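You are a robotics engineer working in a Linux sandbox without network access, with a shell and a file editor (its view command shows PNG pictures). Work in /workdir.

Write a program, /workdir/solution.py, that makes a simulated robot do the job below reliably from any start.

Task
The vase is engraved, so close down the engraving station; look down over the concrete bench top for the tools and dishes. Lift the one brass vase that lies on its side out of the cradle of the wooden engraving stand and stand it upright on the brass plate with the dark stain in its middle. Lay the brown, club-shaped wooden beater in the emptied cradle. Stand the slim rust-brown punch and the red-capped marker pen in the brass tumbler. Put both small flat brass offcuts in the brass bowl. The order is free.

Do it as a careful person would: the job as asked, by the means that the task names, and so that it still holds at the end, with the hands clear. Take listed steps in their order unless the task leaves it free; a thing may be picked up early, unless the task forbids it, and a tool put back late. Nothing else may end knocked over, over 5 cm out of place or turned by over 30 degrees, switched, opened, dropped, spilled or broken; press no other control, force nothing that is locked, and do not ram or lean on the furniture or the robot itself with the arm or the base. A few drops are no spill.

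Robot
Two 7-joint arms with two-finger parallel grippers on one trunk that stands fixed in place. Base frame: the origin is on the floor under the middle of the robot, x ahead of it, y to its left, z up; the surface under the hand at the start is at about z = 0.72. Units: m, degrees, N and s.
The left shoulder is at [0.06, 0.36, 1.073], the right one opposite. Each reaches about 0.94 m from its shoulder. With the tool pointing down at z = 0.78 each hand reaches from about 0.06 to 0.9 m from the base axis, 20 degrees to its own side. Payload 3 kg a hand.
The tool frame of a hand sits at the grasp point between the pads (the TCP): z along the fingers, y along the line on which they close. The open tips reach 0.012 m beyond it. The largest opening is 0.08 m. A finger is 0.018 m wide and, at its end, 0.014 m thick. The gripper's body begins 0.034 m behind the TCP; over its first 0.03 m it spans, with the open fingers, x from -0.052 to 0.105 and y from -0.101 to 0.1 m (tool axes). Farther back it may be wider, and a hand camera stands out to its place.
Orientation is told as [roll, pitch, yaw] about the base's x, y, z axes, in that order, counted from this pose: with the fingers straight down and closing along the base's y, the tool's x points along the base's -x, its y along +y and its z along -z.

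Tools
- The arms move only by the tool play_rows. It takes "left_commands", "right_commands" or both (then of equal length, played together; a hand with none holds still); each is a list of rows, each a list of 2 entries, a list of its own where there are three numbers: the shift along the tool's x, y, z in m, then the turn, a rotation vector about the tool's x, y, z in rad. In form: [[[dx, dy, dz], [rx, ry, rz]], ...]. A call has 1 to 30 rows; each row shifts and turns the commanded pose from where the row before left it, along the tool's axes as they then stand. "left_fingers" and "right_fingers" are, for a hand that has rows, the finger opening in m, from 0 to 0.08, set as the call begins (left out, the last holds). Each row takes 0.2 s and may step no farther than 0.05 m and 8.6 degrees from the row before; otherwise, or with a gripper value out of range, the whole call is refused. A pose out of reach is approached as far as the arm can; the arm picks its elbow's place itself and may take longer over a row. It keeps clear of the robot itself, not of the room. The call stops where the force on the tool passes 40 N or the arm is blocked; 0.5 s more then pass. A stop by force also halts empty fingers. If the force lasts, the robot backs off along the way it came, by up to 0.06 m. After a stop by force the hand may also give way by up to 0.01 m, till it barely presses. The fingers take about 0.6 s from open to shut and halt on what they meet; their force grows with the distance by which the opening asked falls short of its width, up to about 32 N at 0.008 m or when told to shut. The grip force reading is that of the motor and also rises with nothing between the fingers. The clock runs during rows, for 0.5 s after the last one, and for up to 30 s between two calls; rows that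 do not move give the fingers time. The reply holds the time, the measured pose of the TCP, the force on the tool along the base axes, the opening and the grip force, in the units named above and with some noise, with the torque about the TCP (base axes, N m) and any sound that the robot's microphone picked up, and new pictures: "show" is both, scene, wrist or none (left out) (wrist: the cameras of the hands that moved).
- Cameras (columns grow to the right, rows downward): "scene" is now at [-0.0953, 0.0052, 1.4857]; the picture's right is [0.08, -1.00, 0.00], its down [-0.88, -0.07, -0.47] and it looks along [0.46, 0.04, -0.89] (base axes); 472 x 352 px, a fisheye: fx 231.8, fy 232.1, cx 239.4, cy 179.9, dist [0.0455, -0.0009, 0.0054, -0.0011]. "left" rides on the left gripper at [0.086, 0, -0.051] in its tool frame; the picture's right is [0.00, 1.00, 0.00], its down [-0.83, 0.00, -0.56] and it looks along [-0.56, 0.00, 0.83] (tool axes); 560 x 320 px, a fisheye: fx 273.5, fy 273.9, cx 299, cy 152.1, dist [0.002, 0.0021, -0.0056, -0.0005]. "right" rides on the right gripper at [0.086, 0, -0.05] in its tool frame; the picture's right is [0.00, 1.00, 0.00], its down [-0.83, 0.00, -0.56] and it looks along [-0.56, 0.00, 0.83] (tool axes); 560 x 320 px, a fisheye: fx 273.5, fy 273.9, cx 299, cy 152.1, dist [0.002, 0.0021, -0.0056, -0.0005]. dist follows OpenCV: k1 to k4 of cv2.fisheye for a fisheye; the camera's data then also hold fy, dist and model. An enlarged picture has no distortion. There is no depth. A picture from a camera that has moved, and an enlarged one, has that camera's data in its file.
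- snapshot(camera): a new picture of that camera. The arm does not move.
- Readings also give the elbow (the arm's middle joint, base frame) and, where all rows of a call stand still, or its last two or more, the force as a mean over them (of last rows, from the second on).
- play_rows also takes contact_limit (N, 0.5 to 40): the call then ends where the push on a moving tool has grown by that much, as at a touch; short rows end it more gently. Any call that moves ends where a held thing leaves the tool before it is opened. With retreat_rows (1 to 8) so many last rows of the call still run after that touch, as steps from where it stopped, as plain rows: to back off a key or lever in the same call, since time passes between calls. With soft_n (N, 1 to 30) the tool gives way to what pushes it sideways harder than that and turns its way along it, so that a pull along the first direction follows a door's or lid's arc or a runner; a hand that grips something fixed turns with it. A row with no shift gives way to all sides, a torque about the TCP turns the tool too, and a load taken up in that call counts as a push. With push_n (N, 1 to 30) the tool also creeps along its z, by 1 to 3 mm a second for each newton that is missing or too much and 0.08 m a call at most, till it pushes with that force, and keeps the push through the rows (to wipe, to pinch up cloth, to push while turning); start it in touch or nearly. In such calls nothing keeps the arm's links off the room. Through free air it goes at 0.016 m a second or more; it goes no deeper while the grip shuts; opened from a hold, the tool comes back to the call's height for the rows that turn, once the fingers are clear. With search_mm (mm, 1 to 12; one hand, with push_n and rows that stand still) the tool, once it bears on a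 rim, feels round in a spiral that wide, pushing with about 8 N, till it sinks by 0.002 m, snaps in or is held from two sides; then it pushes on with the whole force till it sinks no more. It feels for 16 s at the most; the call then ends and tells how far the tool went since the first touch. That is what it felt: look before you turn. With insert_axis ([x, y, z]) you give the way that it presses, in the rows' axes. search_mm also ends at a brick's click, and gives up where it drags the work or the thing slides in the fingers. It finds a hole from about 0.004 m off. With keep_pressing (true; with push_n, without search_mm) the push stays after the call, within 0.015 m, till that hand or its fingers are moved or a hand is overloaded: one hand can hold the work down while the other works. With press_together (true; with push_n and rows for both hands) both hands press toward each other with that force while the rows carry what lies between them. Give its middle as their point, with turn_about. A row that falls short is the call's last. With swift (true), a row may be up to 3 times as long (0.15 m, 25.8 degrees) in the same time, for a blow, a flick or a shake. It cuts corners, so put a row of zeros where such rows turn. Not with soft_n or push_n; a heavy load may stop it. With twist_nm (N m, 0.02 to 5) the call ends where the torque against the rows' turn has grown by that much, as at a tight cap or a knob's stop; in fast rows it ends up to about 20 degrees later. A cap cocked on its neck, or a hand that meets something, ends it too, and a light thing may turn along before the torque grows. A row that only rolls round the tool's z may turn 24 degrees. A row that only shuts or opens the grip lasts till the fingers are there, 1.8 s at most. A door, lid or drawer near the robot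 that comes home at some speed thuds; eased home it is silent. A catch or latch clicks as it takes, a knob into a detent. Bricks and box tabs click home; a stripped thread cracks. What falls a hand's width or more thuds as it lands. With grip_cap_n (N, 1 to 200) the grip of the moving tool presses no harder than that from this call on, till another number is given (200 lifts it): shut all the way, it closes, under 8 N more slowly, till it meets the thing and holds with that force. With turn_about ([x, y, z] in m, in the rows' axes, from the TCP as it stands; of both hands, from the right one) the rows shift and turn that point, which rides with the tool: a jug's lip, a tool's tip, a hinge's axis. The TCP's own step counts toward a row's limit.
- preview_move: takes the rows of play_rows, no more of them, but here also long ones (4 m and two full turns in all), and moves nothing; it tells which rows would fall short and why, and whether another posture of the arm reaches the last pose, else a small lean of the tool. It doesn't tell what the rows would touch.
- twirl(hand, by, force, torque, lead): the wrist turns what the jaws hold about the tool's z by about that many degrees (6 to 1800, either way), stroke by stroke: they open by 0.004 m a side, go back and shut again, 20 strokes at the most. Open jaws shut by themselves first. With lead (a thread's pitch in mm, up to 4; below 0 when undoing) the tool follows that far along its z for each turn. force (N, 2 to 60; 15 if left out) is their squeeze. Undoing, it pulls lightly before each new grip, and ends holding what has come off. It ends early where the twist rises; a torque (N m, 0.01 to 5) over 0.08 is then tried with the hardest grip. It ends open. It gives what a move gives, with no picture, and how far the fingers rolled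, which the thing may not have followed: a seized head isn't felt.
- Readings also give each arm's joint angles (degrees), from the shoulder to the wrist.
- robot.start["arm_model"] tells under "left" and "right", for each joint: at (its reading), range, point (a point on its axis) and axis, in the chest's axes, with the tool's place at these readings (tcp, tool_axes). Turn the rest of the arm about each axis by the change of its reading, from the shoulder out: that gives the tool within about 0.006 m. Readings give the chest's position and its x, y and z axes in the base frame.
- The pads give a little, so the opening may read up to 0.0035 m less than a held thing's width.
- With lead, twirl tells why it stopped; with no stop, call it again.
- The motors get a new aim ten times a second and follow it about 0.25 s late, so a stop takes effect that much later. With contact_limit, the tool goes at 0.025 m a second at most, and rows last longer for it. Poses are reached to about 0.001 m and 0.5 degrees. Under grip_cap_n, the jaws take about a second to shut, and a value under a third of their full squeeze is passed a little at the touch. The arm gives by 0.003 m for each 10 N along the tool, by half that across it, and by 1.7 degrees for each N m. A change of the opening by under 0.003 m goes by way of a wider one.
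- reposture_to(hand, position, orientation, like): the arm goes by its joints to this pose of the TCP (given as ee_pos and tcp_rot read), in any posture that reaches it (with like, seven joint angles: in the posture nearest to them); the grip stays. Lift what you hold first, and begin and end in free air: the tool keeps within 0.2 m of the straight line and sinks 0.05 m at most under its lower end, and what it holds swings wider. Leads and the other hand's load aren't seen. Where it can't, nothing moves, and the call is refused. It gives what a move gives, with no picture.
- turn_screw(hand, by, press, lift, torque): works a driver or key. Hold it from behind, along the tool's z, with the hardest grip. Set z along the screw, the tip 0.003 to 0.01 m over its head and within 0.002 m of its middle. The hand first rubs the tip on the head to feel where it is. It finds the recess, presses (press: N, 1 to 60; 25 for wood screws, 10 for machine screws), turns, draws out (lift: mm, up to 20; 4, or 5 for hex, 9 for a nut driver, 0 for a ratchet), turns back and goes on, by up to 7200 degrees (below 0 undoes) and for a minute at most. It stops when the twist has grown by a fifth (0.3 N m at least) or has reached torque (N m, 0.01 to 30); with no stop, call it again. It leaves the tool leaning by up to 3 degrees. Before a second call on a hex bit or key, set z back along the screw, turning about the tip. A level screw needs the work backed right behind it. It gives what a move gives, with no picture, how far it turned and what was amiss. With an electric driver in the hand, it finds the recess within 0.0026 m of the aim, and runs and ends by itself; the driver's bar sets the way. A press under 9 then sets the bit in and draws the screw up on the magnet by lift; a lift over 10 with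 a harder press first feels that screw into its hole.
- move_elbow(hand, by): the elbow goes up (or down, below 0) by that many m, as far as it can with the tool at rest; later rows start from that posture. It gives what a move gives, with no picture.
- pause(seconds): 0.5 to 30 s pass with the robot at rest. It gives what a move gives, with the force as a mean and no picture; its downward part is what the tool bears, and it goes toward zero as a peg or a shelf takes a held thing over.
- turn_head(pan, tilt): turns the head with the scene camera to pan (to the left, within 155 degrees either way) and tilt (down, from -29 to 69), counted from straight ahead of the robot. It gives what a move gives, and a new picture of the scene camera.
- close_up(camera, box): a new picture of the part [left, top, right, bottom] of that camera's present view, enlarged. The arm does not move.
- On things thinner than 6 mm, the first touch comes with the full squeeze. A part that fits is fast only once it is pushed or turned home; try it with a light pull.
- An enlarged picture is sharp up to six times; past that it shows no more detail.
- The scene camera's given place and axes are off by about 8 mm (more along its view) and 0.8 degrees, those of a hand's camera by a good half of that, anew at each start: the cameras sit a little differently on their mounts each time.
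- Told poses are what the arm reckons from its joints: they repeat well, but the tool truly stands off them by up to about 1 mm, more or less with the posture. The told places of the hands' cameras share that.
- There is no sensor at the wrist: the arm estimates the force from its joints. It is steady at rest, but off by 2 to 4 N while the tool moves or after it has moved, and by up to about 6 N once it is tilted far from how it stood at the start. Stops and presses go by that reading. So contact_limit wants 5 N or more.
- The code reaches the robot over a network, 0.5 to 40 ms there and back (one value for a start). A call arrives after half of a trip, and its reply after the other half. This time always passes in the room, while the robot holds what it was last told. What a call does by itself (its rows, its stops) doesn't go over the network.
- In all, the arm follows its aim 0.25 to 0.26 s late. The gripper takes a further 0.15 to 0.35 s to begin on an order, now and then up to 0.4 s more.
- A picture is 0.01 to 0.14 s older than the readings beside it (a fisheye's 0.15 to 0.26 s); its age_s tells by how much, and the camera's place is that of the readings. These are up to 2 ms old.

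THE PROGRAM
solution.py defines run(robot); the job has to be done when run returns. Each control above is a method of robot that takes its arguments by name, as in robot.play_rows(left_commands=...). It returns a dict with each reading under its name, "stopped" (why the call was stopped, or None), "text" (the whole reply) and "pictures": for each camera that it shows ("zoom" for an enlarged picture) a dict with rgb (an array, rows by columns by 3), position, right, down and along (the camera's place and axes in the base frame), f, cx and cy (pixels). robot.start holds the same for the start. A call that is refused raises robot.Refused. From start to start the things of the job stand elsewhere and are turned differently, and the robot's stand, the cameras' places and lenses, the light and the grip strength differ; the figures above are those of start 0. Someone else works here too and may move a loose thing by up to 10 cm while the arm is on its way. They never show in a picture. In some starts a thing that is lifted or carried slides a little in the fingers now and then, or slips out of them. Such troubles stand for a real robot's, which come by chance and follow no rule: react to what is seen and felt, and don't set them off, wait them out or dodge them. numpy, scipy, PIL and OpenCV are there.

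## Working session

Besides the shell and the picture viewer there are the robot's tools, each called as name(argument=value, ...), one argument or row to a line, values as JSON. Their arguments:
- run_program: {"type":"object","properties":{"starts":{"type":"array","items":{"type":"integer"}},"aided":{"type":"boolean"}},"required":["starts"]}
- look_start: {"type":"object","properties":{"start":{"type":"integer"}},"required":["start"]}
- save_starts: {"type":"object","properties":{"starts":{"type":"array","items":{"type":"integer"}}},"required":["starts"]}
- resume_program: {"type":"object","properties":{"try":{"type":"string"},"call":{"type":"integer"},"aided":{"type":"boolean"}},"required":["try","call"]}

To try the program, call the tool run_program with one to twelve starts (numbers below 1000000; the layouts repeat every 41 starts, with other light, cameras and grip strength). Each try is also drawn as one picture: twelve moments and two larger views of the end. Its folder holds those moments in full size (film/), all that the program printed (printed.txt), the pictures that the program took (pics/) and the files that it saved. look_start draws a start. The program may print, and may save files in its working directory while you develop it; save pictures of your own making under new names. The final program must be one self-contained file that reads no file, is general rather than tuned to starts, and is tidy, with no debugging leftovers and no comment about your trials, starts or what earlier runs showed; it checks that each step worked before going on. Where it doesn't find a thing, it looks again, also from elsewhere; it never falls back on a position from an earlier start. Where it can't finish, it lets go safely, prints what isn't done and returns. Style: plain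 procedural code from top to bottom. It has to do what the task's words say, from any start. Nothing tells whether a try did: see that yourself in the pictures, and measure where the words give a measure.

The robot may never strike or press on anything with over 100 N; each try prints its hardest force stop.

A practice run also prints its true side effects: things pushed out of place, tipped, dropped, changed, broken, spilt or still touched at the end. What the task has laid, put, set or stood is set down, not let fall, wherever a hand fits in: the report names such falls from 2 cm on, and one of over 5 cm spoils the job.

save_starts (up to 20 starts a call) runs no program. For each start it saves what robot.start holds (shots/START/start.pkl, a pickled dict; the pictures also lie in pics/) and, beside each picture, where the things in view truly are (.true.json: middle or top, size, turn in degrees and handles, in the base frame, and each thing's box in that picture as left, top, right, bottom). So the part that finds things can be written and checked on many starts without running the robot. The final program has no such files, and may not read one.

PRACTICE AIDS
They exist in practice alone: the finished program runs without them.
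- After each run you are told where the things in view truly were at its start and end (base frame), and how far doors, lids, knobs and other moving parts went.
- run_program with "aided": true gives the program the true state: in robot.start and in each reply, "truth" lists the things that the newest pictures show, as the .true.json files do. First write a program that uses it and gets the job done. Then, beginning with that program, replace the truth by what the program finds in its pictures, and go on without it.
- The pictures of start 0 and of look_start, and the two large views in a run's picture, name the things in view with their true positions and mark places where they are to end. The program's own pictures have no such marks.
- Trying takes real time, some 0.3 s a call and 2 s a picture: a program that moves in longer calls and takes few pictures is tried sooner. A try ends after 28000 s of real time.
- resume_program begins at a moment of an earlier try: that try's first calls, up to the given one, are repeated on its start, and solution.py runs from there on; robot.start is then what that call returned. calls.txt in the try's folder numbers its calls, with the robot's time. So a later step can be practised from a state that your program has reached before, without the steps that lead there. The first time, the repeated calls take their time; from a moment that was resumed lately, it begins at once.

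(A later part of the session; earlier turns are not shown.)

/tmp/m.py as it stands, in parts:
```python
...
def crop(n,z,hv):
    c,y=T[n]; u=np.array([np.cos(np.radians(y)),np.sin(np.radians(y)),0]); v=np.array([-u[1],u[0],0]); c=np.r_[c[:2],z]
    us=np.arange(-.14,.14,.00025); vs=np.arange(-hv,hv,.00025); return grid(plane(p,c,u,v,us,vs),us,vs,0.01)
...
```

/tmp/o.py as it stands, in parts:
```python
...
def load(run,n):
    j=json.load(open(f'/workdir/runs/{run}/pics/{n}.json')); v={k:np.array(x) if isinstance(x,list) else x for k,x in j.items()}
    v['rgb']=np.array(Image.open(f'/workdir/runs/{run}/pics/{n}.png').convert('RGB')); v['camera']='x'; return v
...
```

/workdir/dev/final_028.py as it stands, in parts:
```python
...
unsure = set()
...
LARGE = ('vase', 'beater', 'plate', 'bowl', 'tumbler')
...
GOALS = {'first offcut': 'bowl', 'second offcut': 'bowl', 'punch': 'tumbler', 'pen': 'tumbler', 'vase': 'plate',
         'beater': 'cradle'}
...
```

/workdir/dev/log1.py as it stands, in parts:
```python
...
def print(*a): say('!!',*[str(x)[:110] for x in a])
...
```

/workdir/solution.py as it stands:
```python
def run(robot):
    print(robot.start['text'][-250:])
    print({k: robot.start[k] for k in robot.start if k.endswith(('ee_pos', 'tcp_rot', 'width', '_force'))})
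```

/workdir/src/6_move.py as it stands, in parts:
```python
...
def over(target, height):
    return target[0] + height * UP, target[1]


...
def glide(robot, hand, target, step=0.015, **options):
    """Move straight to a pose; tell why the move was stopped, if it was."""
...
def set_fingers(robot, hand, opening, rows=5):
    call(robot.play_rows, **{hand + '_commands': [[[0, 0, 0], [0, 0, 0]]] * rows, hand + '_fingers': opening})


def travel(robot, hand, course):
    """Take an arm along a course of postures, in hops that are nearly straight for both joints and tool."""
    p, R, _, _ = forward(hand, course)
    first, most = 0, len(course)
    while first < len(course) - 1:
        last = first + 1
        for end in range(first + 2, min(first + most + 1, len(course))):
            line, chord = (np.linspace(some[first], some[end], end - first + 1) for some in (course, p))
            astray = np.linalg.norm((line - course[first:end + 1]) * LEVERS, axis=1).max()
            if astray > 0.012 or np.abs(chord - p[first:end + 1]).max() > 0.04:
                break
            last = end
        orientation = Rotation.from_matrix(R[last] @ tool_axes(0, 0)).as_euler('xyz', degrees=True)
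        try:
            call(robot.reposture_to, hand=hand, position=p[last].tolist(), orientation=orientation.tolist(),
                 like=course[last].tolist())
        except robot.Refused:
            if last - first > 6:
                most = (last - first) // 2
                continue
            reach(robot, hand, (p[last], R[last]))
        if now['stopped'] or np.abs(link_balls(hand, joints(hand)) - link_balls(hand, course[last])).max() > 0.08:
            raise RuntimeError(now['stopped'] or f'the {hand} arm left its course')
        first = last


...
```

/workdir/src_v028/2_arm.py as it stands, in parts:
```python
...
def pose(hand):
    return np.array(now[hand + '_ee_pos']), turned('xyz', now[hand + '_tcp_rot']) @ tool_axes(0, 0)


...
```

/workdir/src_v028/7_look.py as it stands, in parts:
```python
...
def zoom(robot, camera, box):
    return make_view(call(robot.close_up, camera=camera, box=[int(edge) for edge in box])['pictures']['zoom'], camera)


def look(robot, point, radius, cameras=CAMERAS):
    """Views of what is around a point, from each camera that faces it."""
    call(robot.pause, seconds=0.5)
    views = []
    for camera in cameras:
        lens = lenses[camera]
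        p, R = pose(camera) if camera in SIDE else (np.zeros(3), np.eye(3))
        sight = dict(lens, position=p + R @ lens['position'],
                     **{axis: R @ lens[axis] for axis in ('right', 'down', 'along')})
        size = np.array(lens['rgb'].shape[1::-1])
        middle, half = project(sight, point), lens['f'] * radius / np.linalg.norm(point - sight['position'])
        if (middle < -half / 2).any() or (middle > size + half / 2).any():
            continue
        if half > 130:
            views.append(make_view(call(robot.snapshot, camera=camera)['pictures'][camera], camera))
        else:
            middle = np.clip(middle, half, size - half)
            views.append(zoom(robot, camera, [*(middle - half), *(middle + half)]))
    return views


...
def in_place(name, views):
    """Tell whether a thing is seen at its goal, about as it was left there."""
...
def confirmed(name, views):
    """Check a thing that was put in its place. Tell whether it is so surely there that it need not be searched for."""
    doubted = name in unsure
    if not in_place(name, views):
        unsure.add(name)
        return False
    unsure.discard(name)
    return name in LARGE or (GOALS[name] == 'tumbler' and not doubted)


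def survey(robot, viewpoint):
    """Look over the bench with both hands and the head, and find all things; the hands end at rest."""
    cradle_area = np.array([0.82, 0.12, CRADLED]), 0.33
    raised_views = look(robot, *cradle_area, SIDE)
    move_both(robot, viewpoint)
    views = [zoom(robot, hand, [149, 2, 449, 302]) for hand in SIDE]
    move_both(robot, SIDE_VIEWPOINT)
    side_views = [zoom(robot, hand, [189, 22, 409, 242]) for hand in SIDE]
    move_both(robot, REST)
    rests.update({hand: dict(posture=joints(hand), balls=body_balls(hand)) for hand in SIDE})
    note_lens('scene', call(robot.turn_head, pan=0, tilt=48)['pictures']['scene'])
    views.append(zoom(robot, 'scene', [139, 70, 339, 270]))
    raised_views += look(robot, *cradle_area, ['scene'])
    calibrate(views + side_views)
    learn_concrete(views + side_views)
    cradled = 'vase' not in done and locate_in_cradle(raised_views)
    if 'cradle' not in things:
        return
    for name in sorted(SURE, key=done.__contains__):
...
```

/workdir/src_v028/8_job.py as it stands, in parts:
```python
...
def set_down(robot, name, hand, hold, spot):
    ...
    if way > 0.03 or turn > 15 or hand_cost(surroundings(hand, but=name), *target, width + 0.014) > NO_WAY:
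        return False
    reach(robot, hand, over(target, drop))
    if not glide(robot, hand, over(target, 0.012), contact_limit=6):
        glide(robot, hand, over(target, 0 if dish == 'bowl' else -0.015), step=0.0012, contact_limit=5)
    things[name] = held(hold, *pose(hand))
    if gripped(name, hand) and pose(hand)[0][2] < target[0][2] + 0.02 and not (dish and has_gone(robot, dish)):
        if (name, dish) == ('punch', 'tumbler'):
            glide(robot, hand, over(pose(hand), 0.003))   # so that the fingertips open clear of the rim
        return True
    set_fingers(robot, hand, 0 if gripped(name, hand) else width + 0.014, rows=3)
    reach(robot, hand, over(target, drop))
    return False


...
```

View /tmp/b.png

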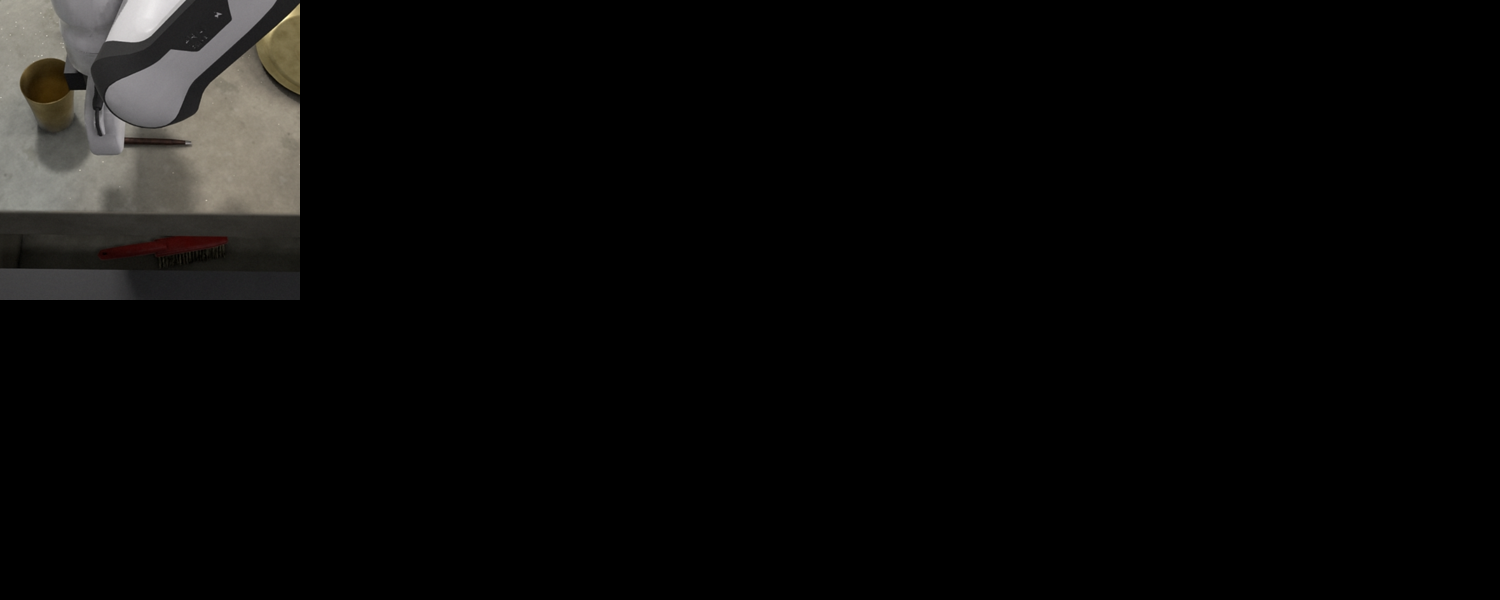

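resume_program(
  try="runs/033_start270",
  call=147,
  aided=true,
)

```text
start 270: the program ran to its end; ended at 297 s after 0 calls; force stops 0; side effects: tumbler is still touched; picture: runs/037_start270/film.png
truly, at the start (base frame, m): unfinished brass vase middle [0.827, 0.06, 1.067], turned -77.0 degrees; tarnished brass plate middle [0.501, -0.257, 0.73], turned -103.0 degrees; wooden beater middle [0.667, 0.331, 0.736], turned -95.0 degrees; stand cradle top [0.827, 0.06, 1.03], turned -77.0 degrees; marker pen middle [0.501, 0.087, 0.729], turned 57.0 degrees; brass tumbler middle [0.381, 0.146, 0.768], turned 90.0 degrees; engraving stand middle [0.832, 0.057, 0.889], turned -90.0 degrees; engraving punch middle [0.341, 0.007, 0.724], turned -91.0 degrees; brass offcut middle [0.278, -0.158, 0.724], turned 174.0 degrees; brass bowl middle [0.301, -0.35, 0.745], turned 79.0 degrees; brass offcut middle [0.32, -0.492, 0.724], turned 97.0 degrees; rail nut middle [0.784, -0.02, 1.019], turned to 0.0 degrees (shut 0.0, open 1440.0)
truly, at the end (base frame, m): unfinished brass vase middle [0.827, 0.06, 1.067], turned -77.0 degrees; tarnished brass plate middle [0.501, -0.257, 0.73], turned -103.0 degrees; wooden beater middle [0.667, 0.331, 0.736], turned -95.0 degrees; stand cradle top [0.827, 0.06, 1.03], turned -77.0 degrees; marker pen middle [0.501, 0.087, 0.729], turned 57.0 degrees; brass tumbler middle [0.385, 0.148, 0.768], turned 98.0 degrees; engraving stand middle [0.832, 0.057, 0.889], turned -90.0 degrees; brass offcut middle [0.3, -0.349, 0.74], turned 119.0 degrees; brass bowl middle [0.301, -0.35, 0.745], turned 79.0 degrees; crumpled grey film middle [0.309, 0.348, 0.726], its own corners [[0.266, 0.426,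 0.72], [0.271, 0.267, 0.724], [0.362, 0.294, 0.722], [0.341, 0.41, 0.731]], 100% lying open; rubber slipper middle [0.477, 0.42, 0.746], turned -72.0 degrees; finished brass vase middle [0.487, 0.581, 0.878], turned -65.0 degrees; big brass vase middle [0.447, 0.776, 0.917], turned -75.0 degrees
truly, parts that move: rail nut turns from 0 (shut) to 1440 (open) degrees: 0 at the start, 0 to 0 on the way, 0 at the end
.0, 58.6, -153.0]
right_elbow: [0.27, -0.209, 1.2732]
right joints allow a turn about the tool's z of: [270.0, -50.0]
chest position: [0.0002, -0.0001, 1.073]
chest axes: [[1.0, 0.0, 0.0], [0.0, 1.0, 0.0], [0.0, 0.0, 1.0]]
head pan, tilt: [0.0, 47.9]
{'left_ee_pos': [0.3311, 0.6196, 1.25], 'left_tcp_rot': [0.4, -21.9, -72.0], 'left_force': [1.5, -0.3, 2.4], 'left_width': 0.0269, 'left_grip_force': 0.0, 'right_ee_pos': [0.3731, 0.1615, 0.8274], 'right_tcp_rot': [0.4, -71.5, 116.7], 'right_force': [3.3, -0.6, 2.9], 'right_width': 0.0207, 'right_grip_force': 0.0}
```

```bash
cd /workdir && (cat src/*.py; cat <<'E'

def run(robot):
    now.update(robot.start)
    glide(robot, 'right', over(pose('right'), 0.003))
    print(now['right_ee_pos'])
    set_fingers(robot, 'right', 0.021)
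E
) > solution.py
```

```text
(no output)
```

resume_program(
  try="runs/033_start270",
  call=146,
  aided=true,
)

```text
start 270: the program ran to its end; ended at 298 s after 2 calls; force stops 0; side effects: none; picture: runs/038_start270/film.png
truly, at the start (base frame, m): unfinished brass vase middle [0.827, 0.06, 1.067], turned -77.0 degrees; tarnished brass plate middle [0.501, -0.257, 0.73], turned -103.0 degrees; wooden beater middle [0.667, 0.331, 0.736], turned -95.0 degrees; stand cradle top [0.827, 0.06, 1.03], turned -77.0 degrees; marker pen middle [0.501, 0.087, 0.729], turned 57.0 degrees; brass tumbler middle [0.381, 0.146, 0.768], turned 90.0 degrees; engraving stand middle [0.832, 0.057, 0.889], turned -90.0 degrees; engraving punch middle [0.341, 0.007, 0.724], turned -91.0 degrees; brass offcut middle [0.278, -0.158, 0.724], turned 174.0 degrees; brass bowl middle [0.301, -0.35, 0.745], turned 79.0 degrees; brass offcut middle [0.32, -0.492, 0.724], turned 97.0 degrees; rail nut middle [0.784, -0.02, 1.019], turned to 0.0 degrees (shut 0.0, open 1440.0)
truly, at the end (base frame, m): unfinished brass vase middle [0.827, 0.06, 1.067], turned -77.0 degrees; tarnished brass plate middle [0.501, -0.257, 0.73], turned -103.0 degrees; wooden beater middle [0.667, 0.331, 0.736], turned -95.0 degrees; stand cradle top [0.827, 0.06, 1.03], turned -77.0 degrees; marker pen middle [0.501, 0.087, 0.729], turned 57.0 degrees; brass tumbler middle [0.381, 0.146, 0.768], turned 90.0 degrees; engraving stand middle [0.832, 0.057, 0.889], turned -90.0 degrees; brass offcut middle [0.3, -0.349, 0.74], turned 119.0 degrees; brass bowl middle [0.301, -0.35, 0.745], turned 79.0 degrees; crumpled grey film middle [0.309, 0.348, 0.726], its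 own corners [[0.266, 0.426, 0.72], [0.271, 0.267, 0.724], [0.362, 0.294, 0.722], [0.341, 0.41, 0.731]], 100% lying open; rubber slipper middle [0.477, 0.42, 0.746], turned -72.0 degrees; finished brass vase middle [0.487, 0.581, 0.878], turned -65.0 degrees; big brass vase middle [0.447, 0.776, 0.917], turned -75.0 degrees
truly, parts that move: rail nut turns from 0 (shut) to 1440 (open) degrees: 0 at the start, 0 to 0 on the way, 0 at the end
[0.3729, 0.1604, 0.8301]
```

```bash
cd /workdir && python - <<'E'
p='src/8_job.py'
s=open(p).read()
assert "over(pose(hand), 0.003)" in s
s=s.replace("over(pose(hand), 0.003)","over(pose(hand), 0.007)")
open(p,'w').write(s)
p='src/7_look.py'
s=open(p).read()
old=s[s.index("    doubted = name in unsure"):s.index("def survey(")]
new='''    doubted = name in unsure
    if in_place(name, views):
        unsure.discard(name)
        return name in LARGE or (GOALS[name] == 'tumbler' and not doubted)
    pile = [other for other in done if GOALS[other] == 'bowl']
    if name not in pile[:-1]:   # the upper offcut may hide the lower one
        unsure.add(name)
    return False


'''
s=s.replace(old,new)
open(p,'w').write(s)
E
cat src/*.py > solution.py && awk 'length>120' solution.py; python -c "import ast;ast.parse(open('solution.py').read())"; diff dev/final_028.py solution.py; cp solution.py dev/final_039.py; cp -r src src_v039
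python - <<'E'
import glob,json,numpy as np
from PIL import Image
fs=sorted(glob.glob('/workdir/runs/033_start275/pics/*_zoom.json'))+sorted(glob.glob('/workdir/runs/033_start275/pics/*t.json'))
c=[]
for f in fs:
    n=int(f.split('/')[-1][:3]); j=json.load(open(f))
    if n<85 or 'dist' in j: continue
    d=np.array([.271,-.141,.738])-j['position']; z=d@j['along']
    u=j['cx']+j['f']*(d@j['right'])/z; w=j['cy']+j['f']*(d@j['down'])/z; h=j['f']*.04/z
    im=Image.open(f[:-4]+'png').convert('RGB')
    if z>0 and h<u<im.width-h and h<w<im.height-h: c.append((n,im.crop((int(u-h),int(w-h),int(u+h),int(w+h))).resize((240,240),Image.LANCZOS)))
c=c[:2]+c[-3:]
o=Image.new('RGB',(240*len(c),240))
for i,(n,im) in enumerate(c): o.paste(im,(i*240,0))
o.save('/tmp/b.png'); print([n for n,_ in c])
E
```

```text
1179c1179,1183
<     if not in_place(name, views):
---
>     if in_place(name, views):
>         unsure.discard(name)
>         return name in LARGE or (GOALS[name] == 'tumbler' and not doubted)
>     pile = [other for other in done if GOALS[other] == 'bowl']
>     if name not in pile[:-1]:   # the upper offcut may hide the lower one
1181,1183c1185
<         return False
<     unsure.discard(name)
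<     return name in LARGE or (GOALS[name] == 'tumbler' and not doubted)
---
>     return False
1345c1347
<             glide(robot, hand, over(pose(hand), 0.003))   # so that the fingertips open clear of the rim
---
>             glide(robot, hand, over(pose(hand), 0.007))   # so that the fingertips open clear of the rim
[88, 90, 280, 281, 284]
```

View /tmp/b.png

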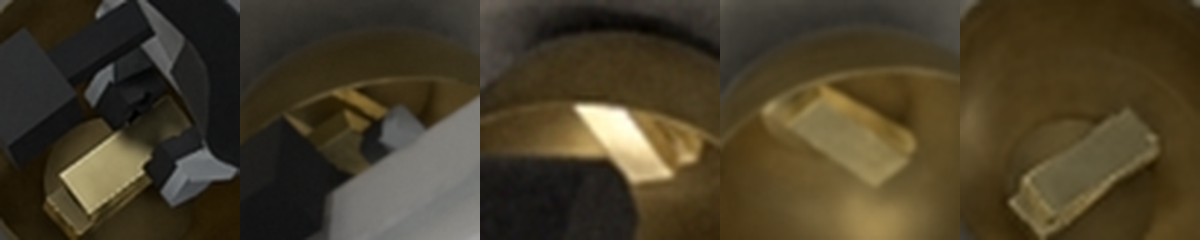

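run_program(
  starts=[280,281,282,283,284,285,287,288,289,290],
  aided=false,
)

```text
start 280: the program ran to its end; ended at 516 s after 273 calls; force stops 0; side effects: none; picture: runs/039_start280/film.png
truly, at the start (base frame, m): unfinished brass vase middle [0.777, 0.21, 1.067], turned -77.0 degrees; tarnished brass plate middle [0.476, -0.117, 0.73], turned 10.0 degrees; wooden beater middle [0.43, 0.39, 0.736], turned 0.0 degrees; stand cradle top [0.777, 0.21, 1.03], turned -77.0 degrees; marker pen middle [0.379, 0.314, 0.729], turned 0.0 degrees; brass tumbler middle [0.224, 0.274, 0.768], turned -84.0 degrees; engraving stand middle [0.782, 0.207, 0.889], turned -90.0 degrees; engraving punch middle [0.291, 0.157, 0.724], turned -91.0 degrees; brass offcut middle [0.266, -0.117, 0.724], turned 158.0 degrees; brass bowl middle [0.263, -0.273, 0.745], turned -134.0 degrees; brass offcut middle [0.382, -0.39, 0.724], turned 68.0 degrees; rail nut middle [0.734, 0.13, 1.019], turned to 0.0 degrees (shut 0.0, open 1440.0)
truly, at the end (base frame, m): unfinished brass vase middle [0.475, -0.113, 0.875], turned 37.0 degrees; tarnished brass plate middle [0.476, -0.117, 0.73], turned 10.0 degrees; wooden beater middle [0.782, 0.211, 1.06], turned -167.0 degrees; stand cradle top [0.777, 0.21, 1.03], turned -77.0 degrees; marker pen middle [0.235, 0.268, 0.791], turned 128.0 degrees; brass tumbler middle [0.224, 0.274, 0.768], turned -84.0 degrees; engraving stand middle [0.782, 0.207, 0.889], turned -90.0 degrees; engraving punch middle [0.205, 0.282, 0.78], turned -6.0 degrees; brass offcut middle [0.267, -0.277, 0.74], turned 90.0 degrees; brass bowl middle [0.264, -0.275, 0.745], turned -135.0 degrees; brass offcut middle [0.263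, -0.275, 0.732], turned 91.0 degrees; finished brass vase middle [0.437, 0.731, 0.878], turned -65.0 degrees
truly, parts that move: rail nut turns from 0 (shut) to 1440 (open) degrees: 0 at the start, 0 to 0 on the way, 0 at the end; washer slides from 0 (shut) to 6 (open) mm: -0 at the start, -0 to -0 on the way, 0 at the end; rail nut turns from 0 (shut) to 1440 (open) degrees: 0 at the start, 0 to 0 on the way, 0 at the end; rail nut turns from 0 (shut) to 1440 (open) degrees: 0 at the start, 0 to 0 on the way, 0 at the end

start 281: the program ran to its end; ended at 608 s after 310 calls; force stops 0; side effects: none; picture: runs/039_start281/film.png
truly, at the start (base frame, m): unfinished brass vase middle [0.777, 0.111, 1.067], turned -77.0 degrees; tarnished brass plate middle [0.47, -0.12, 0.73], turned -90.0 degrees; wooden beater middle [0.473, 0.352, 0.736], turned 178.0 degrees; stand cradle top [0.777, 0.11, 1.03], turned -77.0 degrees; marker pen middle [0.305, 0.19, 0.729], turned -9.0 degrees; brass tumbler middle [0.447, 0.07, 0.768], turned 164.0 degrees; engraving stand middle [0.782, 0.107, 0.889], turned -90.0 degrees; engraving punch middle [0.291, 0.058, 0.724], turned -91.0 degrees; brass offcut middle [0.212, 0.002, 0.724], turned 9.0 degrees; brass bowl middle [0.257, -0.252, 0.745], turned -20.0 degrees; brass offcut middle [0.419, -0.425, 0.724], turned -152.0 degrees; rail nut middle [0.734, 0.03, 1.019], turned to 0.0 degrees (shut 0.0, open 1440.0)
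truly, at the end (base frame, m): unfinished brass vase middle [0.472, -0.121, 0.875], turned -118.0 degrees; tarnished brass plate middle [0.47, -0.12, 0.73], turned -90.0 degrees; wooden beater middle [0.763, 0.106, 1.063], turned 12.0 degrees; stand cradle top [0.777, 0.11, 1.03], turned -77.0 degrees; marker pen middle [0.426, 0.077, 0.792], turned -15.0 degrees; brass tumbler middle [0.447, 0.07, 0.768], turned 164.0 degrees; engraving stand middle [0.782, 0.107, 0.889], turned -90.0 degrees; brass offcut middle [0.257, -0.253, 0.739], turned -48.0 degrees; brass bowl middle [0.257, -0.252, 0.745], turned -20.0 degrees; finished brass vase middle [0.437, 0.631, 0.878], turned -65.0 degrees
truly, parts that move: rail nut turns from 0 (shut) to 1440 (open) degrees: 0 at the start, 0 to 0 on the way, 0 at the end; washer slides from 0 (shut) to 6 (open) mm: -0 at the start, -0 to -0 on the way, -0 at the end; rail nut turns from 0 (shut) to 1440 (open) degrees: 0 at the start, 0 to 0 on the way, 0 at the end; rail nut turns from 0 (shut) to 1440 (open) degrees: 0 at the start, 0 to 0 on the way, 0 at the end
the pen is not in the fingers

start 282: the program ran to its end; ended at 453 s after 251 calls; force stops 0; side effects: none; picture: runs/039_start282/film.png
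truly, at the start (base frame, m): unfinished brass vase middle [0.777, 0.111, 1.067], turned -77.0 degrees; tarnished brass plate middle [0.47, -0.12, 0.73], turned -90.0 degrees; wooden beater middle [0.469, 0.327, 0.736], turned -172.0 degrees; stand cradle top [0.777, 0.11, 1.03], turned -77.0 degrees; marker pen middle [0.233, 0.056, 0.729], turned -81.0 degrees; brass tumbler middle [0.434, 0.144, 0.768], turned 148.0 degrees; engraving stand middle [0.782, 0.107, 0.889], turned -90.0 degrees; engraving punch middle [0.291, 0.058, 0.724], turned -91.0 degrees; brass offcut middle [0.291, -0.092, 0.724], turned 63.0 degrees; brass bowl middle [0.292, -0.333, 0.745], turned -26.0 degrees; brass offcut middle [0.424, -0.438, 0.724], turned -79.0 degrees; rail nut middle [0.734, 0.03, 1.019], turned to 0.0 degrees (shut 0.0, open 1440.0)
truly, at the end (base frame, m): unfinished brass vase middle [0.472, -0.122, 0.875], turned -115.0 degrees; tarnished brass plate middle [0.47, -0.12, 0.73], turned -90.0 degrees; wooden beater middle [0.757, 0.105, 1.065], turned -167.0 degrees; stand cradle top [0.777, 0.11, 1.03], turned -77.0 degrees; marker pen middle [0.434, 0.129, 0.791], turned 39.0 degrees; brass tumbler middle [0.434, 0.144, 0.768], turned 148.0 degrees; engraving stand middle [0.782, 0.107, 0.889], turned -90.0 degrees; engraving punch middle [0.436, 0.164, 0.78], turned -107.0 degrees; brass offcut middle [0.292, -0.335, 0.74], turned 96.0 degrees; brass bowl middle [0.292, -0.333, 0.745], turned -26.0 degrees; finished brass vase middle [0.437, 0.631, 0.878], turned -65.0 degrees
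truly, parts that move: rail nut turns from 0 (shut) to 1440 (open) degrees: 0 at the start, 0 to 0 on the way, 0 at the end; rail nut turns from 0 (shut) to 1440 (open) degrees: 0 at the start, 0 to 0 on the way, 0 at the end; washer slides from 0 (shut) to 6 (open) mm: -0 at the start, -0 to -0 on the way, -0 at the end; rail nut turns from 0 (shut) to 1440 (open) degrees: 0 at the start, 0 to 0 on the way, 0 at the end

start 283: the program ran to its end; ended at 567 s after 284 calls; force stops 0; side effects: none; picture: runs/039_start283/film.png
truly, at the start (base frame, m): unfinished brass vase middle [0.777, 0.26, 1.067], turned -77.0 degrees; tarnished brass plate middle [0.545, -0.072, 0.73], turned 96.0 degrees; wooden beater middle [0.503, 0.465, 0.736], turned -6.0 degrees; stand cradle top [0.777, 0.26, 1.03], turned -77.0 degrees; marker pen middle [0.224, 0.246, 0.729], turned -104.0 degrees; brass tumbler middle [0.383, 0.123, 0.768], turned 150.0 degrees; engraving stand middle [0.782, 0.257, 0.889], turned -90.0 degrees; engraving punch middle [0.291, 0.207, 0.724], turned -91.0 degrees; brass offcut middle [0.4, -0.116, 0.724], turned 47.0 degrees; brass bowl middle [0.27, -0.13, 0.745], turned 174.0 degrees; brass offcut middle [0.251, -0.236, 0.724], turned 65.0 degrees; rail nut middle [0.734, 0.18, 1.019], turned to 0.0 degrees (shut 0.0, open 1440.0)
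truly, at the end (base frame, m): unfinished brass vase middle [0.534, -0.079, 0.875], turned -125.0 degrees; tarnished brass plate middle [0.536, -0.076, 0.73], turned 94.0 degrees; wooden beater middle [0.773, 0.258, 1.061], turned 13.0 degrees; stand cradle top [0.777, 0.26, 1.03], turned -77.0 degrees; marker pen middle [0.392, 0.105, 0.792], turned -67.0 degrees; brass tumbler middle [0.383, 0.123, 0.768], turned 150.0 degrees; engraving stand middle [0.782, 0.257, 0.889], turned -90.0 degrees; brass offcut middle [0.269, -0.129, 0.739], turned -99.0 degrees; brass bowl middle [0.27, -0.13, 0.745], turned 174.0 degrees
truly, parts that move: rail nut turns from 0 (shut) to 1440 (open) degrees: 0 at the start, 0 to 0 on the way, 0 at the end; washer slides from 0 (shut) to 6 (open) mm: -0 at the start, -0 to -0 on the way, -0 at the end; rail nut turns from 0 (shut) to 1440 (open) degrees: 0 at the start, 0 to 0 on the way, 0 at the end; rail nut turns from 0 (shut) to 1440 (open) degrees: 0 at the start, 0 to 0 on the way, 0 at the end

start 284: the program ran to its end; ended at 465 s after 245 calls; force stops 0; side effects: none; picture: runs/039_start284/film.png
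truly, at the start (base frame, m): unfinished brass vase middle [0.777, 0.111, 1.067], turned -77.0 degrees; tarnished brass plate middle [0.47, -0.12, 0.73], turned -90.0 degrees; wooden beater middle [0.458, 0.291, 0.736], turned -179.0 degrees; stand cradle top [0.777, 0.11, 1.03], turned -77.0 degrees; marker pen middle [0.231, 0.186, 0.729], turned -105.0 degrees; brass tumbler middle [0.357, 0.192, 0.768], turned 117.0 degrees; engraving stand middle [0.782, 0.107, 0.889], turned -90.0 degrees; engraving punch middle [0.291, 0.058, 0.724], turned -91.0 degrees; brass offcut middle [0.242, -0.065, 0.724], turned 48.0 degrees; brass bowl middle [0.255, -0.271, 0.745], turned -140.0 degrees; brass offcut middle [0.295, -0.42, 0.724], turned 104.0 degrees; rail nut middle [0.734, 0.03, 1.019], turned to 0.0 degrees (shut 0.0, open 1440.0)
truly, at the end (base frame, m): unfinished brass vase middle [0.472, -0.121, 0.875], turned -116.0 degrees; tarnished brass plate middle [0.47, -0.12, 0.73], turned -90.0 degrees; wooden beater middle [0.759, 0.105, 1.065], turned -167.0 degrees; stand cradle top [0.777, 0.11, 1.03], turned -77.0 degrees; marker pen middle [0.366, 0.18, 0.791], turned 109.0 degrees; brass tumbler middle [0.357, 0.192, 0.768], turned 117.0 degrees; engraving stand middle [0.782, 0.107, 0.889], turned -90.0 degrees; brass offcut middle [0.256, -0.275, 0.738], turned 71.0 degrees; brass bowl middle [0.255, -0.271, 0.745], turned -140.0 degrees; finished brass vase middle [0.437, 0.631, 0.878], turned -65.0 degrees
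truly, parts that move: rail nut turns from 0 (shut) to 1440 (open) degrees: 0 at the start, 0 to 0 on the way, 0 at the end; washer slides from 0 (shut) to 6 (open) mm: -0 at the start, -0 to -0 on the way, -0 at the end; rail nut turns from 0 (shut) to 1440 (open) degrees: 0 at the start, 0 to 0 on the way, 0 at the end; rail nut turns from 0 (shut) to 1440 (open) degrees: 0 at the start, 0 to 0 on the way, 0 at the end

start 285: the program ran to its end; ended at 595 s after 314 calls; force stops 0; side effects: none; picture: runs/039_start285/film.png
truly, at the start (base frame, m): unfinished brass vase middle [0.777, 0.211, 1.067], turned -77.0 degrees; tarnished brass plate middle [0.508, -0.057, 0.73], turned -3.0 degrees; wooden beater middle [0.515, 0.415, 0.736], turned -163.0 degrees; stand cradle top [0.777, 0.21, 1.03], turned -77.0 degrees; marker pen middle [0.344, 0.241, 0.729], turned 84.0 degrees; brass tumbler middle [0.259, 0.28, 0.768], turned -23.0 degrees; engraving stand middle [0.782, 0.207, 0.889], turned -90.0 degrees; engraving punch middle [0.291, 0.158, 0.724], turned -91.0 degrees; brass offcut middle [0.317, -0.107, 0.724], turned 68.0 degrees; brass bowl middle [0.257, -0.244, 0.745], turned -116.0 degrees; brass offcut middle [0.384, -0.387, 0.724], turned 49.0 degrees; rail nut middle [0.734, 0.13, 1.019], turned to 0.0 degrees (shut 0.0, open 1440.0)
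truly, at the end (base frame, m): unfinished brass vase middle [0.505, -0.059, 0.875], turned 77.0 degrees; tarnished brass plate middle [0.508, -0.057, 0.73], turned -3.0 degrees; wooden beater middle [0.777, 0.21, 1.06], turned -167.0 degrees; stand cradle top [0.777, 0.21, 1.03], turned -77.0 degrees; marker pen middle [0.274, 0.264, 0.792], turned -77.0 degrees; brass tumbler middle [0.259, 0.28, 0.768], turned -23.0 degrees; engraving stand middle [0.782, 0.207, 0.889], turned -90.0 degrees; engraving punch middle [0.24, 0.288, 0.78], turned -44.0 degrees; brass offcut middle [0.258, -0.245, 0.739], turned 35.0 degrees; brass bowl middle [0.257, -0.244, 0.745], turned -116.0 degrees; brass offcut middle [0.259, -0.242, 0.731], turned 26.0 degrees; finished brass vase middle [0.437, 0.731, 0.878], turned -65.0 degrees
truly, parts that move: rail nut turns from 0 (shut) to 1440 (open) degrees: 0 at the start, 0 to 0 on the way, 0 at the end; washer slides from 0 (shut) to 6 (open) mm: -0 at the start, -0 to -0 on the way, -0 at the end; rail nut turns from 0 (shut) to 1440 (open) degrees: 0 at the start, 0 to 0 on the way, 0 at the end; rail nut turns from 0 (shut) to 1440 (open) degrees: 0 at the start, 0 to 0 on the way, 0 at the end
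the pen is not in the fingers

start 287: the program ran to its end; ended at 547 s after 285 calls; force stops 0; side effects: none; picture: runs/039_start287/film.png
truly, at the start (base frame, m): unfinished brass vase middle [0.827, 0.161, 1.067], turned -77.0 degrees; tarnished brass plate middle [0.475, -0.037, 0.73], turned 80.0 degrees; wooden beater middle [0.48, 0.34, 0.736], turned 0.0 degrees; stand cradle top [0.827, 0.16, 1.03], turned -77.0 degrees; marker pen middle [0.329, 0.256, 0.729], turned 152.0 degrees; brass tumbler middle [0.456, 0.202, 0.768], turned 91.0 degrees; engraving stand middle [0.832, 0.157, 0.889], turned -90.0 degrees; engraving punch middle [0.341, 0.108, 0.724], turned -91.0 degrees; brass offcut middle [0.329, -0.059, 0.724], turned 61.0 degrees; brass bowl middle [0.302, -0.323, 0.745], turned -10.0 degrees; brass offcut middle [0.477, -0.228, 0.724], turned 175.0 degrees
truly, at the end (base frame, m): unfinished brass vase middle [0.47, -0.043, 0.875], turned 31.0 degrees; tarnished brass plate middle [0.475, -0.037, 0.73], turned 80.0 degrees; wooden beater middle [0.826, 0.16, 1.06], turned 13.0 degrees; stand cradle top [0.827, 0.16, 1.03], turned -77.0 degrees; marker pen middle [0.457, 0.223, 0.792], turned 94.0 degrees; brass tumbler middle [0.456, 0.202, 0.768], turned 91.0 degrees; engraving stand middle [0.832, 0.157, 0.889], turned -90.0 degrees; brass offcut middle [0.302, -0.325, 0.74], turned 101.0 degrees; brass bowl middle [0.302, -0.323, 0.745], turned -10.0 degrees; brass offcut middle [0.305, -0.321, 0.732], turned 99.0 degrees; finished brass vase middle [0.487, 0.681, 0.878], turned -65.0 degrees
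truly, parts that move: washer slides from 0 (shut) to 6 (open) mm: -0 at the start, -0 to -0 on the way, -0 at the end; rail nut turns from 0 (shut) to 1440 (open) degrees: 0 at the start, 0 to 0 on the way, 0 at the end; rail nut turns from 0 (shut) to 1440 (open) degrees: 0 at the start, 0 to 0 on the way, 0 at the end; rail nut turns from 0 (shut) to 1440 (open) degrees: -0 at the start, -0 to -0 on the way, 0 at the end; rail nut turns from 0 (shut) to 1440 (open) degrees: 0 at the start, 0 to 0 on the way, 0 at the end

start 288: the program ran to its end; ended at 515 s after 272 calls; force stops 0; side effects: none; picture: runs/039_start288/film.png
truly, at the start (base frame, m): unfinished brass vase middle [0.827, 0.261, 1.067], turned -77.0 degrees; tarnished brass plate middle [0.566, -0.034, 0.73], turned -15.0 degrees; wooden beater middle [0.538, 0.457, 0.736], turned 161.0 degrees; stand cradle top [0.827, 0.26, 1.03], turned -77.0 degrees; marker pen middle [0.281, 0.222, 0.729], turned -76.0 degrees; brass tumbler middle [0.45, 0.314, 0.768], turned 121.0 degrees; engraving stand middle [0.832, 0.257, 0.889], turned -90.0 degrees; engraving punch middle [0.341, 0.208, 0.724], turned -91.0 degrees; brass offcut middle [0.346, -0.034, 0.724], turned 170.0 degrees; brass bowl middle [0.301, -0.172, 0.745], turned 68.0 degrees; brass offcut middle [0.449, -0.331, 0.724], turned -79.0 degrees; rail nut middle [0.784, 0.18, 1.019], turned to 0.0 degrees (shut 0.0, open 1440.0)
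truly, at the end (base frame, m): unfinished brass vase middle [0.563, -0.035, 0.875], turned 58.0 degrees; tarnished brass plate middle [0.566, -0.034, 0.73], turned -15.0 degrees; wooden beater middle [0.816, 0.257, 1.063], turned -167.0 degrees; marker pen middle [0.445, 0.336, 0.795], turned 107.0 degrees; brass tumbler middle [0.45, 0.314, 0.768], turned 121.0 degrees; engraving stand middle [0.832, 0.257, 0.889], turned -90.0 degrees; brass offcut middle [0.303, -0.171, 0.74], turned -154.0 degrees; brass bowl middle [0.301, -0.172, 0.745], turned 68.0 degrees; brass offcut middle [0.302, -0.172, 0.732], turned 173.0 degrees
truly, parts that move: rail nut turns from 0 (shut) to 1440 (open) degrees: 0 at the start, 0 to 0 on the way, 0 at the end; washer slides from 0 (shut) to 6 (open) mm: -0 at the start, -0 to -0 on the way, -0 at the end; rail nut turns from 0 (shut) to 1440 (open) degrees: 0 at the start, 0 to 0 on the way, 0 at the end; rail nut turns from 0 (shut) to 1440 (open) degrees: 0 at the start, 0 to 0 on the way, 0 at the end

start 289: the program ran to its end; ended at 461 s after 247 calls; force stops 0; side effects: none; picture: runs/039_start289/film.png
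truly, at the start (base frame, m): unfinished brass vase middle [0.777, 0.11, 1.067], turned -77.0 degrees; tarnished brass plate middle [0.546, -0.15, 0.73], turned -95.0 degrees; wooden beater middle [0.43, 0.29, 0.736], turned 0.0 degrees; stand cradle top [0.777, 0.11, 1.03], turned -77.0 degrees; marker pen middle [0.268, 0.191, 0.729], turned -48.0 degrees; brass tumbler middle [0.463, 0.062, 0.768], turned -146.0 degrees; engraving stand middle [0.782, 0.107, 0.889], turned -90.0 degrees; engraving punch middle [0.291, 0.057, 0.724], turned -91.0 degrees; brass offcut middle [0.306, -0.181, 0.724], turned -69.0 degrees; brass bowl middle [0.305, -0.346, 0.745], turned -157.0 degrees; brass offcut middle [0.361, -0.481, 0.724], turned 81.0 degrees; rail nut middle [0.734, 0.03, 1.019], turned to 0.0 degrees (shut 0.0, open 1440.0)
truly, at the end (base frame, m): unfinished brass vase middle [0.544, -0.147, 0.875], turned -125.0 degrees; tarnished brass plate middle [0.546, -0.15, 0.73], turned -95.0 degrees; wooden beater middle [0.773, 0.107, 1.061], turned 12.0 degrees; stand cradle top [0.777, 0.11, 1.03], turned -77.0 degrees; marker pen middle [0.443, 0.069, 0.792], turned 163.0 degrees; brass tumbler middle [0.463, 0.062, 0.768], turned -146.0 degrees; engraving stand middle [0.782, 0.107, 0.889], turned -90.0 degrees; engraving punch middle [0.48, 0.052, 0.78], turned 146.0 degrees; brass offcut middle [0.308, -0.347, 0.74], turned -161.0 degrees; brass bowl middle [0.305, -0.346, 0.745], turned -157.0 degrees; brass offcut middle [0.307, -0.345, 0.732], turned -170.0 degrees; finished brass vase middle [0.437, 0.631, 0.878], turned -65.0 degrees
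truly, parts that move: rail nut turns from 0 (shut) to 1440 (open) degrees: 0 at the start, 0 to 0 on the way, 0 at the end; washer slides from 0 (shut) to 6 (open) mm: -0 at the start, -0 to -0 on the way, -0 at the end; rail nut turns from 0 (shut) to 1440 (open) degrees: 0 at the start, 0 to 0 on the way, 0 at the end; rail nut turns from 0 (shut) to 1440 (open) degrees: 0 at the start, 0 to 0 on the way, 0 at the end

start 290: the program ran to its end; ended at 507 s after 267 calls; force stops 0; side effects: none; picture: runs/039_start290/film.png
truly, at the start (base frame, m): unfinished brass vase middle [0.777, 0.11, 1.067], turned -77.0 degrees; tarnished brass plate middle [0.5, -0.161, 0.73], turned 175.0 degrees; wooden beater middle [0.43, 0.29, 0.736], turned 0.0 degrees; stand cradle top [0.777, 0.11, 1.03], turned -77.0 degrees; marker pen middle [0.2, 0.155, 0.729], turned -89.0 degrees; brass tumbler middle [0.376, 0.097, 0.768], turned -166.0 degrees; engraving stand middle [0.782, 0.107, 0.889], turned -90.0 degrees; engraving punch middle [0.291, 0.057, 0.724], turned -91.0 degrees; brass offcut middle [0.398, -0.334, 0.724], turned 93.0 degrees; brass bowl middle [0.241, -0.256, 0.745], turned 11.0 degrees; brass offcut middle [0.37, -0.442, 0.724], turned 78.0 degrees; rail nut middle [0.734, 0.03, 1.019], turned to 0.0 degrees (shut 0.0, open 1440.0)
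truly, at the end (base frame, m): unfinished brass vase middle [0.5, -0.158, 0.875], turned -113.0 degrees; tarnished brass plate middle [0.5, -0.161, 0.73], turned 175.0 degrees; wooden beater middle [0.763, 0.106, 1.063], turned 13.0 degrees; stand cradle top [0.777, 0.11, 1.03], turned -77.0 degrees; marker pen middle [0.379, 0.11, 0.791], turned -7.0 degrees; brass tumbler middle [0.376, 0.097, 0.768], turned -166.0 degrees; engraving stand middle [0.782, 0.107, 0.889], turned -90.0 degrees; engraving punch middle [0.37, 0.079, 0.78], turned 54.0 degrees; brass offcut middle [0.239, -0.259, 0.738], turned 82.0 degrees; brass bowl middle [0.241, -0.256, 0.745], turned 11.0 degrees; finished brass vase middle [0.437, 0.631, 0.878], turned -65.0 degrees
truly, parts that move: rail nut turns from 0 (shut) to 1440 (open) degrees: 0 at the start, 0 to 0 on the way, 0 at the end; rail nut turns from 0 (shut) to 1440 (open) degrees: 0 at the start, 0 to 0 on the way, 0 at the end; washer slides from 0 (shut) to 6 (open) mm: -0 at the start, -0 to -0 on the way, -0 at the end; rail nut turns from 0 (shut) to 1440 (open) degrees: 0 at the start, 0 to 0 on the way, 0 at the end
```

```bash
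cd /workdir && python tools/endcheck.py 039 280:.224,.274,.264,-.275 281:.447,.07,.257,-.252 282:.434,.144,.292,-.333 283:.383,.123,.27,-.13 284:.357,.192,.255,-.271 285:.259,.28,.257,-.244 287:.456,.202,.302,-.323 288:.45,.314,.301,-.172 289:.463,.062,.305,-.346 290:.376,.097,.241,-.256; for s in 283; do awk '{printf "%s:%s:%s ", $1,$2,$4} END{print ""}' runs/039_start$s/calls.txt | sed 's/play_rows/R/g; s/reposture_to/P/g; s/close_up/z/g; s/snapshot/S/g; s/pause/w/g; s/turn_head/H/g' | sed -E 's/([0-9]+):[0-9.]+:/\1/g' | fold -w 200; done
```

```text
1w 2S 3S 4R 5z 6z 7R 8z 9z 10R 11H 12z 13w 14z 15R 16P 17P 18P 19w 20z 21S 22z 23R 24R 25R 26R 27R 28R 29P 30P 31P 32w 33z 34S 35z 36R 37R 38R 39w 40z 41S 42z 43R 44R 45w 46z 47S 48z 49R 50P 51w 52z 5
3S 54z 55R 56R 57R 58R 59R 60R 61P 62P 63P 64w 65z 66S 67z 68R 69R 70R 71w 72z 73S 74z 75R 76R 77w 78z 79S 80z 81P 82P 83P 84R 85P 86P 87P 88P 89w 90z 91z 92S 93R 94R 95R 96R 97R 98R 99P 100P 101P 102
P 103w 104z 105z 106S 107R 108R 109R 110w 111z 112z 113S 114R 115R 116R 117w 118z 119z 120S 121R 122P 123P 124P 125P 126w 127z 128z 129S 130R 131R 132R 133R 134R 135R 136P 137P 138P 139P 140w 141z 142
z 143S 144R 145R 146R 147w 148z 149z 150S 151R 152R 153w 154z 155z 156S 157P 158P 159R 160P 161P 162w 163z 164S 165z 166R 167R 168R 169R 170R 171R 172P 173P 174P 175P 176P 177P 178w 179z 180S 181z 182
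R 183R 184R 185R 186R 187P 188P 189P 190P 191R 192P 193P 194w 195z 196z 197S 198w 199z 200z 201S 202R 203P 204w 205z 206z 207S 208R 209R 210R 211R 212R 213R 214P 215P 216P 217P 218P 219w 220z 221z 222
S 223R 224R 225R 226w 227z 228z 229S 230R 231R 232w 233z 234z 235S 236P 237P 238R 239P 240P 241w 242z 243S 244z 245R 246R 247R 248R 249R 250R 251P 252P 253P 254P 255w 256z 257S 258z 259R 260R 261R 262
R 263R 264w 265z 266S 267z 268P 269P 270w 271z 272z 273R 274z 275z 276R 277z 278z 279R 280H 281z 282w 283z 
```

View /tmp/a.png

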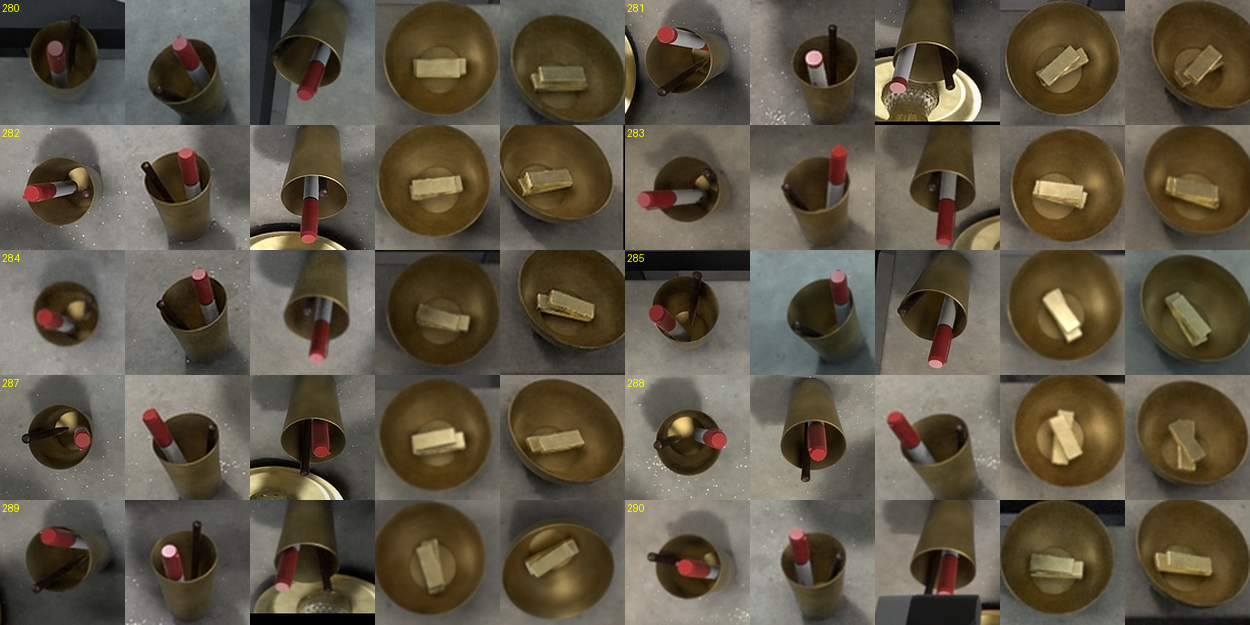

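```bash
cd /workdir; cat > solution.py <<'E'
def run(robot):
    print({k: robot.start[k] for k in robot.start if k.endswith(('ee_pos', 'tcp_rot', 'width', 'stopped'))})
E
```

```text
(no output)
```

resume_program(
  try="runs/039_start283",
  call=80,
  aided=true,
)

```text
start 283: the program ran to its end; ended at 146 s after 0 calls; force stops 0; side effects: none; picture: runs/040_start283/film.png
truly, at the start (base frame, m): unfinished brass vase middle [0.777, 0.26, 1.067], turned -77.0 degrees; tarnished brass plate middle [0.545, -0.072, 0.73], turned 96.0 degrees; wooden beater middle [0.503, 0.465, 0.736], turned -6.0 degrees; stand cradle top [0.777, 0.26, 1.03], turned -77.0 degrees; marker pen middle [0.224, 0.246, 0.729], turned -104.0 degrees; brass tumbler middle [0.383, 0.123, 0.768], turned 150.0 degrees; engraving stand middle [0.782, 0.257, 0.889], turned -90.0 degrees; engraving punch middle [0.291, 0.207, 0.724], turned -91.0 degrees; brass offcut middle [0.4, -0.116, 0.724], turned 47.0 degrees; brass bowl middle [0.27, -0.13, 0.745], turned 174.0 degrees; brass offcut middle [0.251, -0.236, 0.724], turned 65.0 degrees; rail nut middle [0.734, 0.18, 1.019], turned to 0.0 degrees (shut 0.0, open 1440.0)
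truly, at the end (base frame, m): unfinished brass vase middle [0.777, 0.26, 1.067], turned -77.0 degrees; tarnished brass plate middle [0.545, -0.072, 0.73], turned 96.0 degrees; wooden beater middle [0.503, 0.465, 0.736], turned -6.0 degrees; stand cradle top [0.777, 0.26, 1.03], turned -77.0 degrees; marker pen middle [0.224, 0.246, 0.729], turned -104.0 degrees; brass tumbler middle [0.383, 0.123, 0.768], turned 150.0 degrees; engraving stand middle [0.782, 0.257, 0.889], turned -90.0 degrees; engraving punch middle [0.291, 0.207, 0.724], turned -91.0 degrees; brass offcut middle [0.269, -0.129, 0.739], turned -99.0 degrees; brass bowl middle [0.27, -0.13, 0.745], turned 174.0 degrees; brass offcut middle [0.27, -0.128, 0.731], turned 74.0 degrees; empty sachet middle [0.512, -0.347, 0.721], its own corners [[0.512, -0.309, 0.722], [0.505, -0.39, 0.721], [0.549, -0.339, 0.72], [0.549, -0.339, 0.72]], 100% lying open; torn sachet corner middle [0.588, -0.3, 0.721], its own corners [[0.573, -0.292, 0.721], [0.582, -0.311, 0.72], [0.6, -0.311, 0.721], [0.597, -0.287, 0.721]], 100% lying open
truly, parts that move: rail nut turns from 0 (shut) to 1440 (open) degrees: 0 at the start, 0 to 0 on the way, 0 at the end
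{'stopped': None, 'left_ee_pos': [0.2681, -0.1338, 0.8241], 'left_tcp_rot': [0.1, 8.2, -98.3], 'left_width': 0.0267, 'right_ee_pos': [0.3303, -0.6201, 1.2504], 'right_tcp_rot': [0.2, -22.2, 72.1], 'right_width': 0.0801}
```

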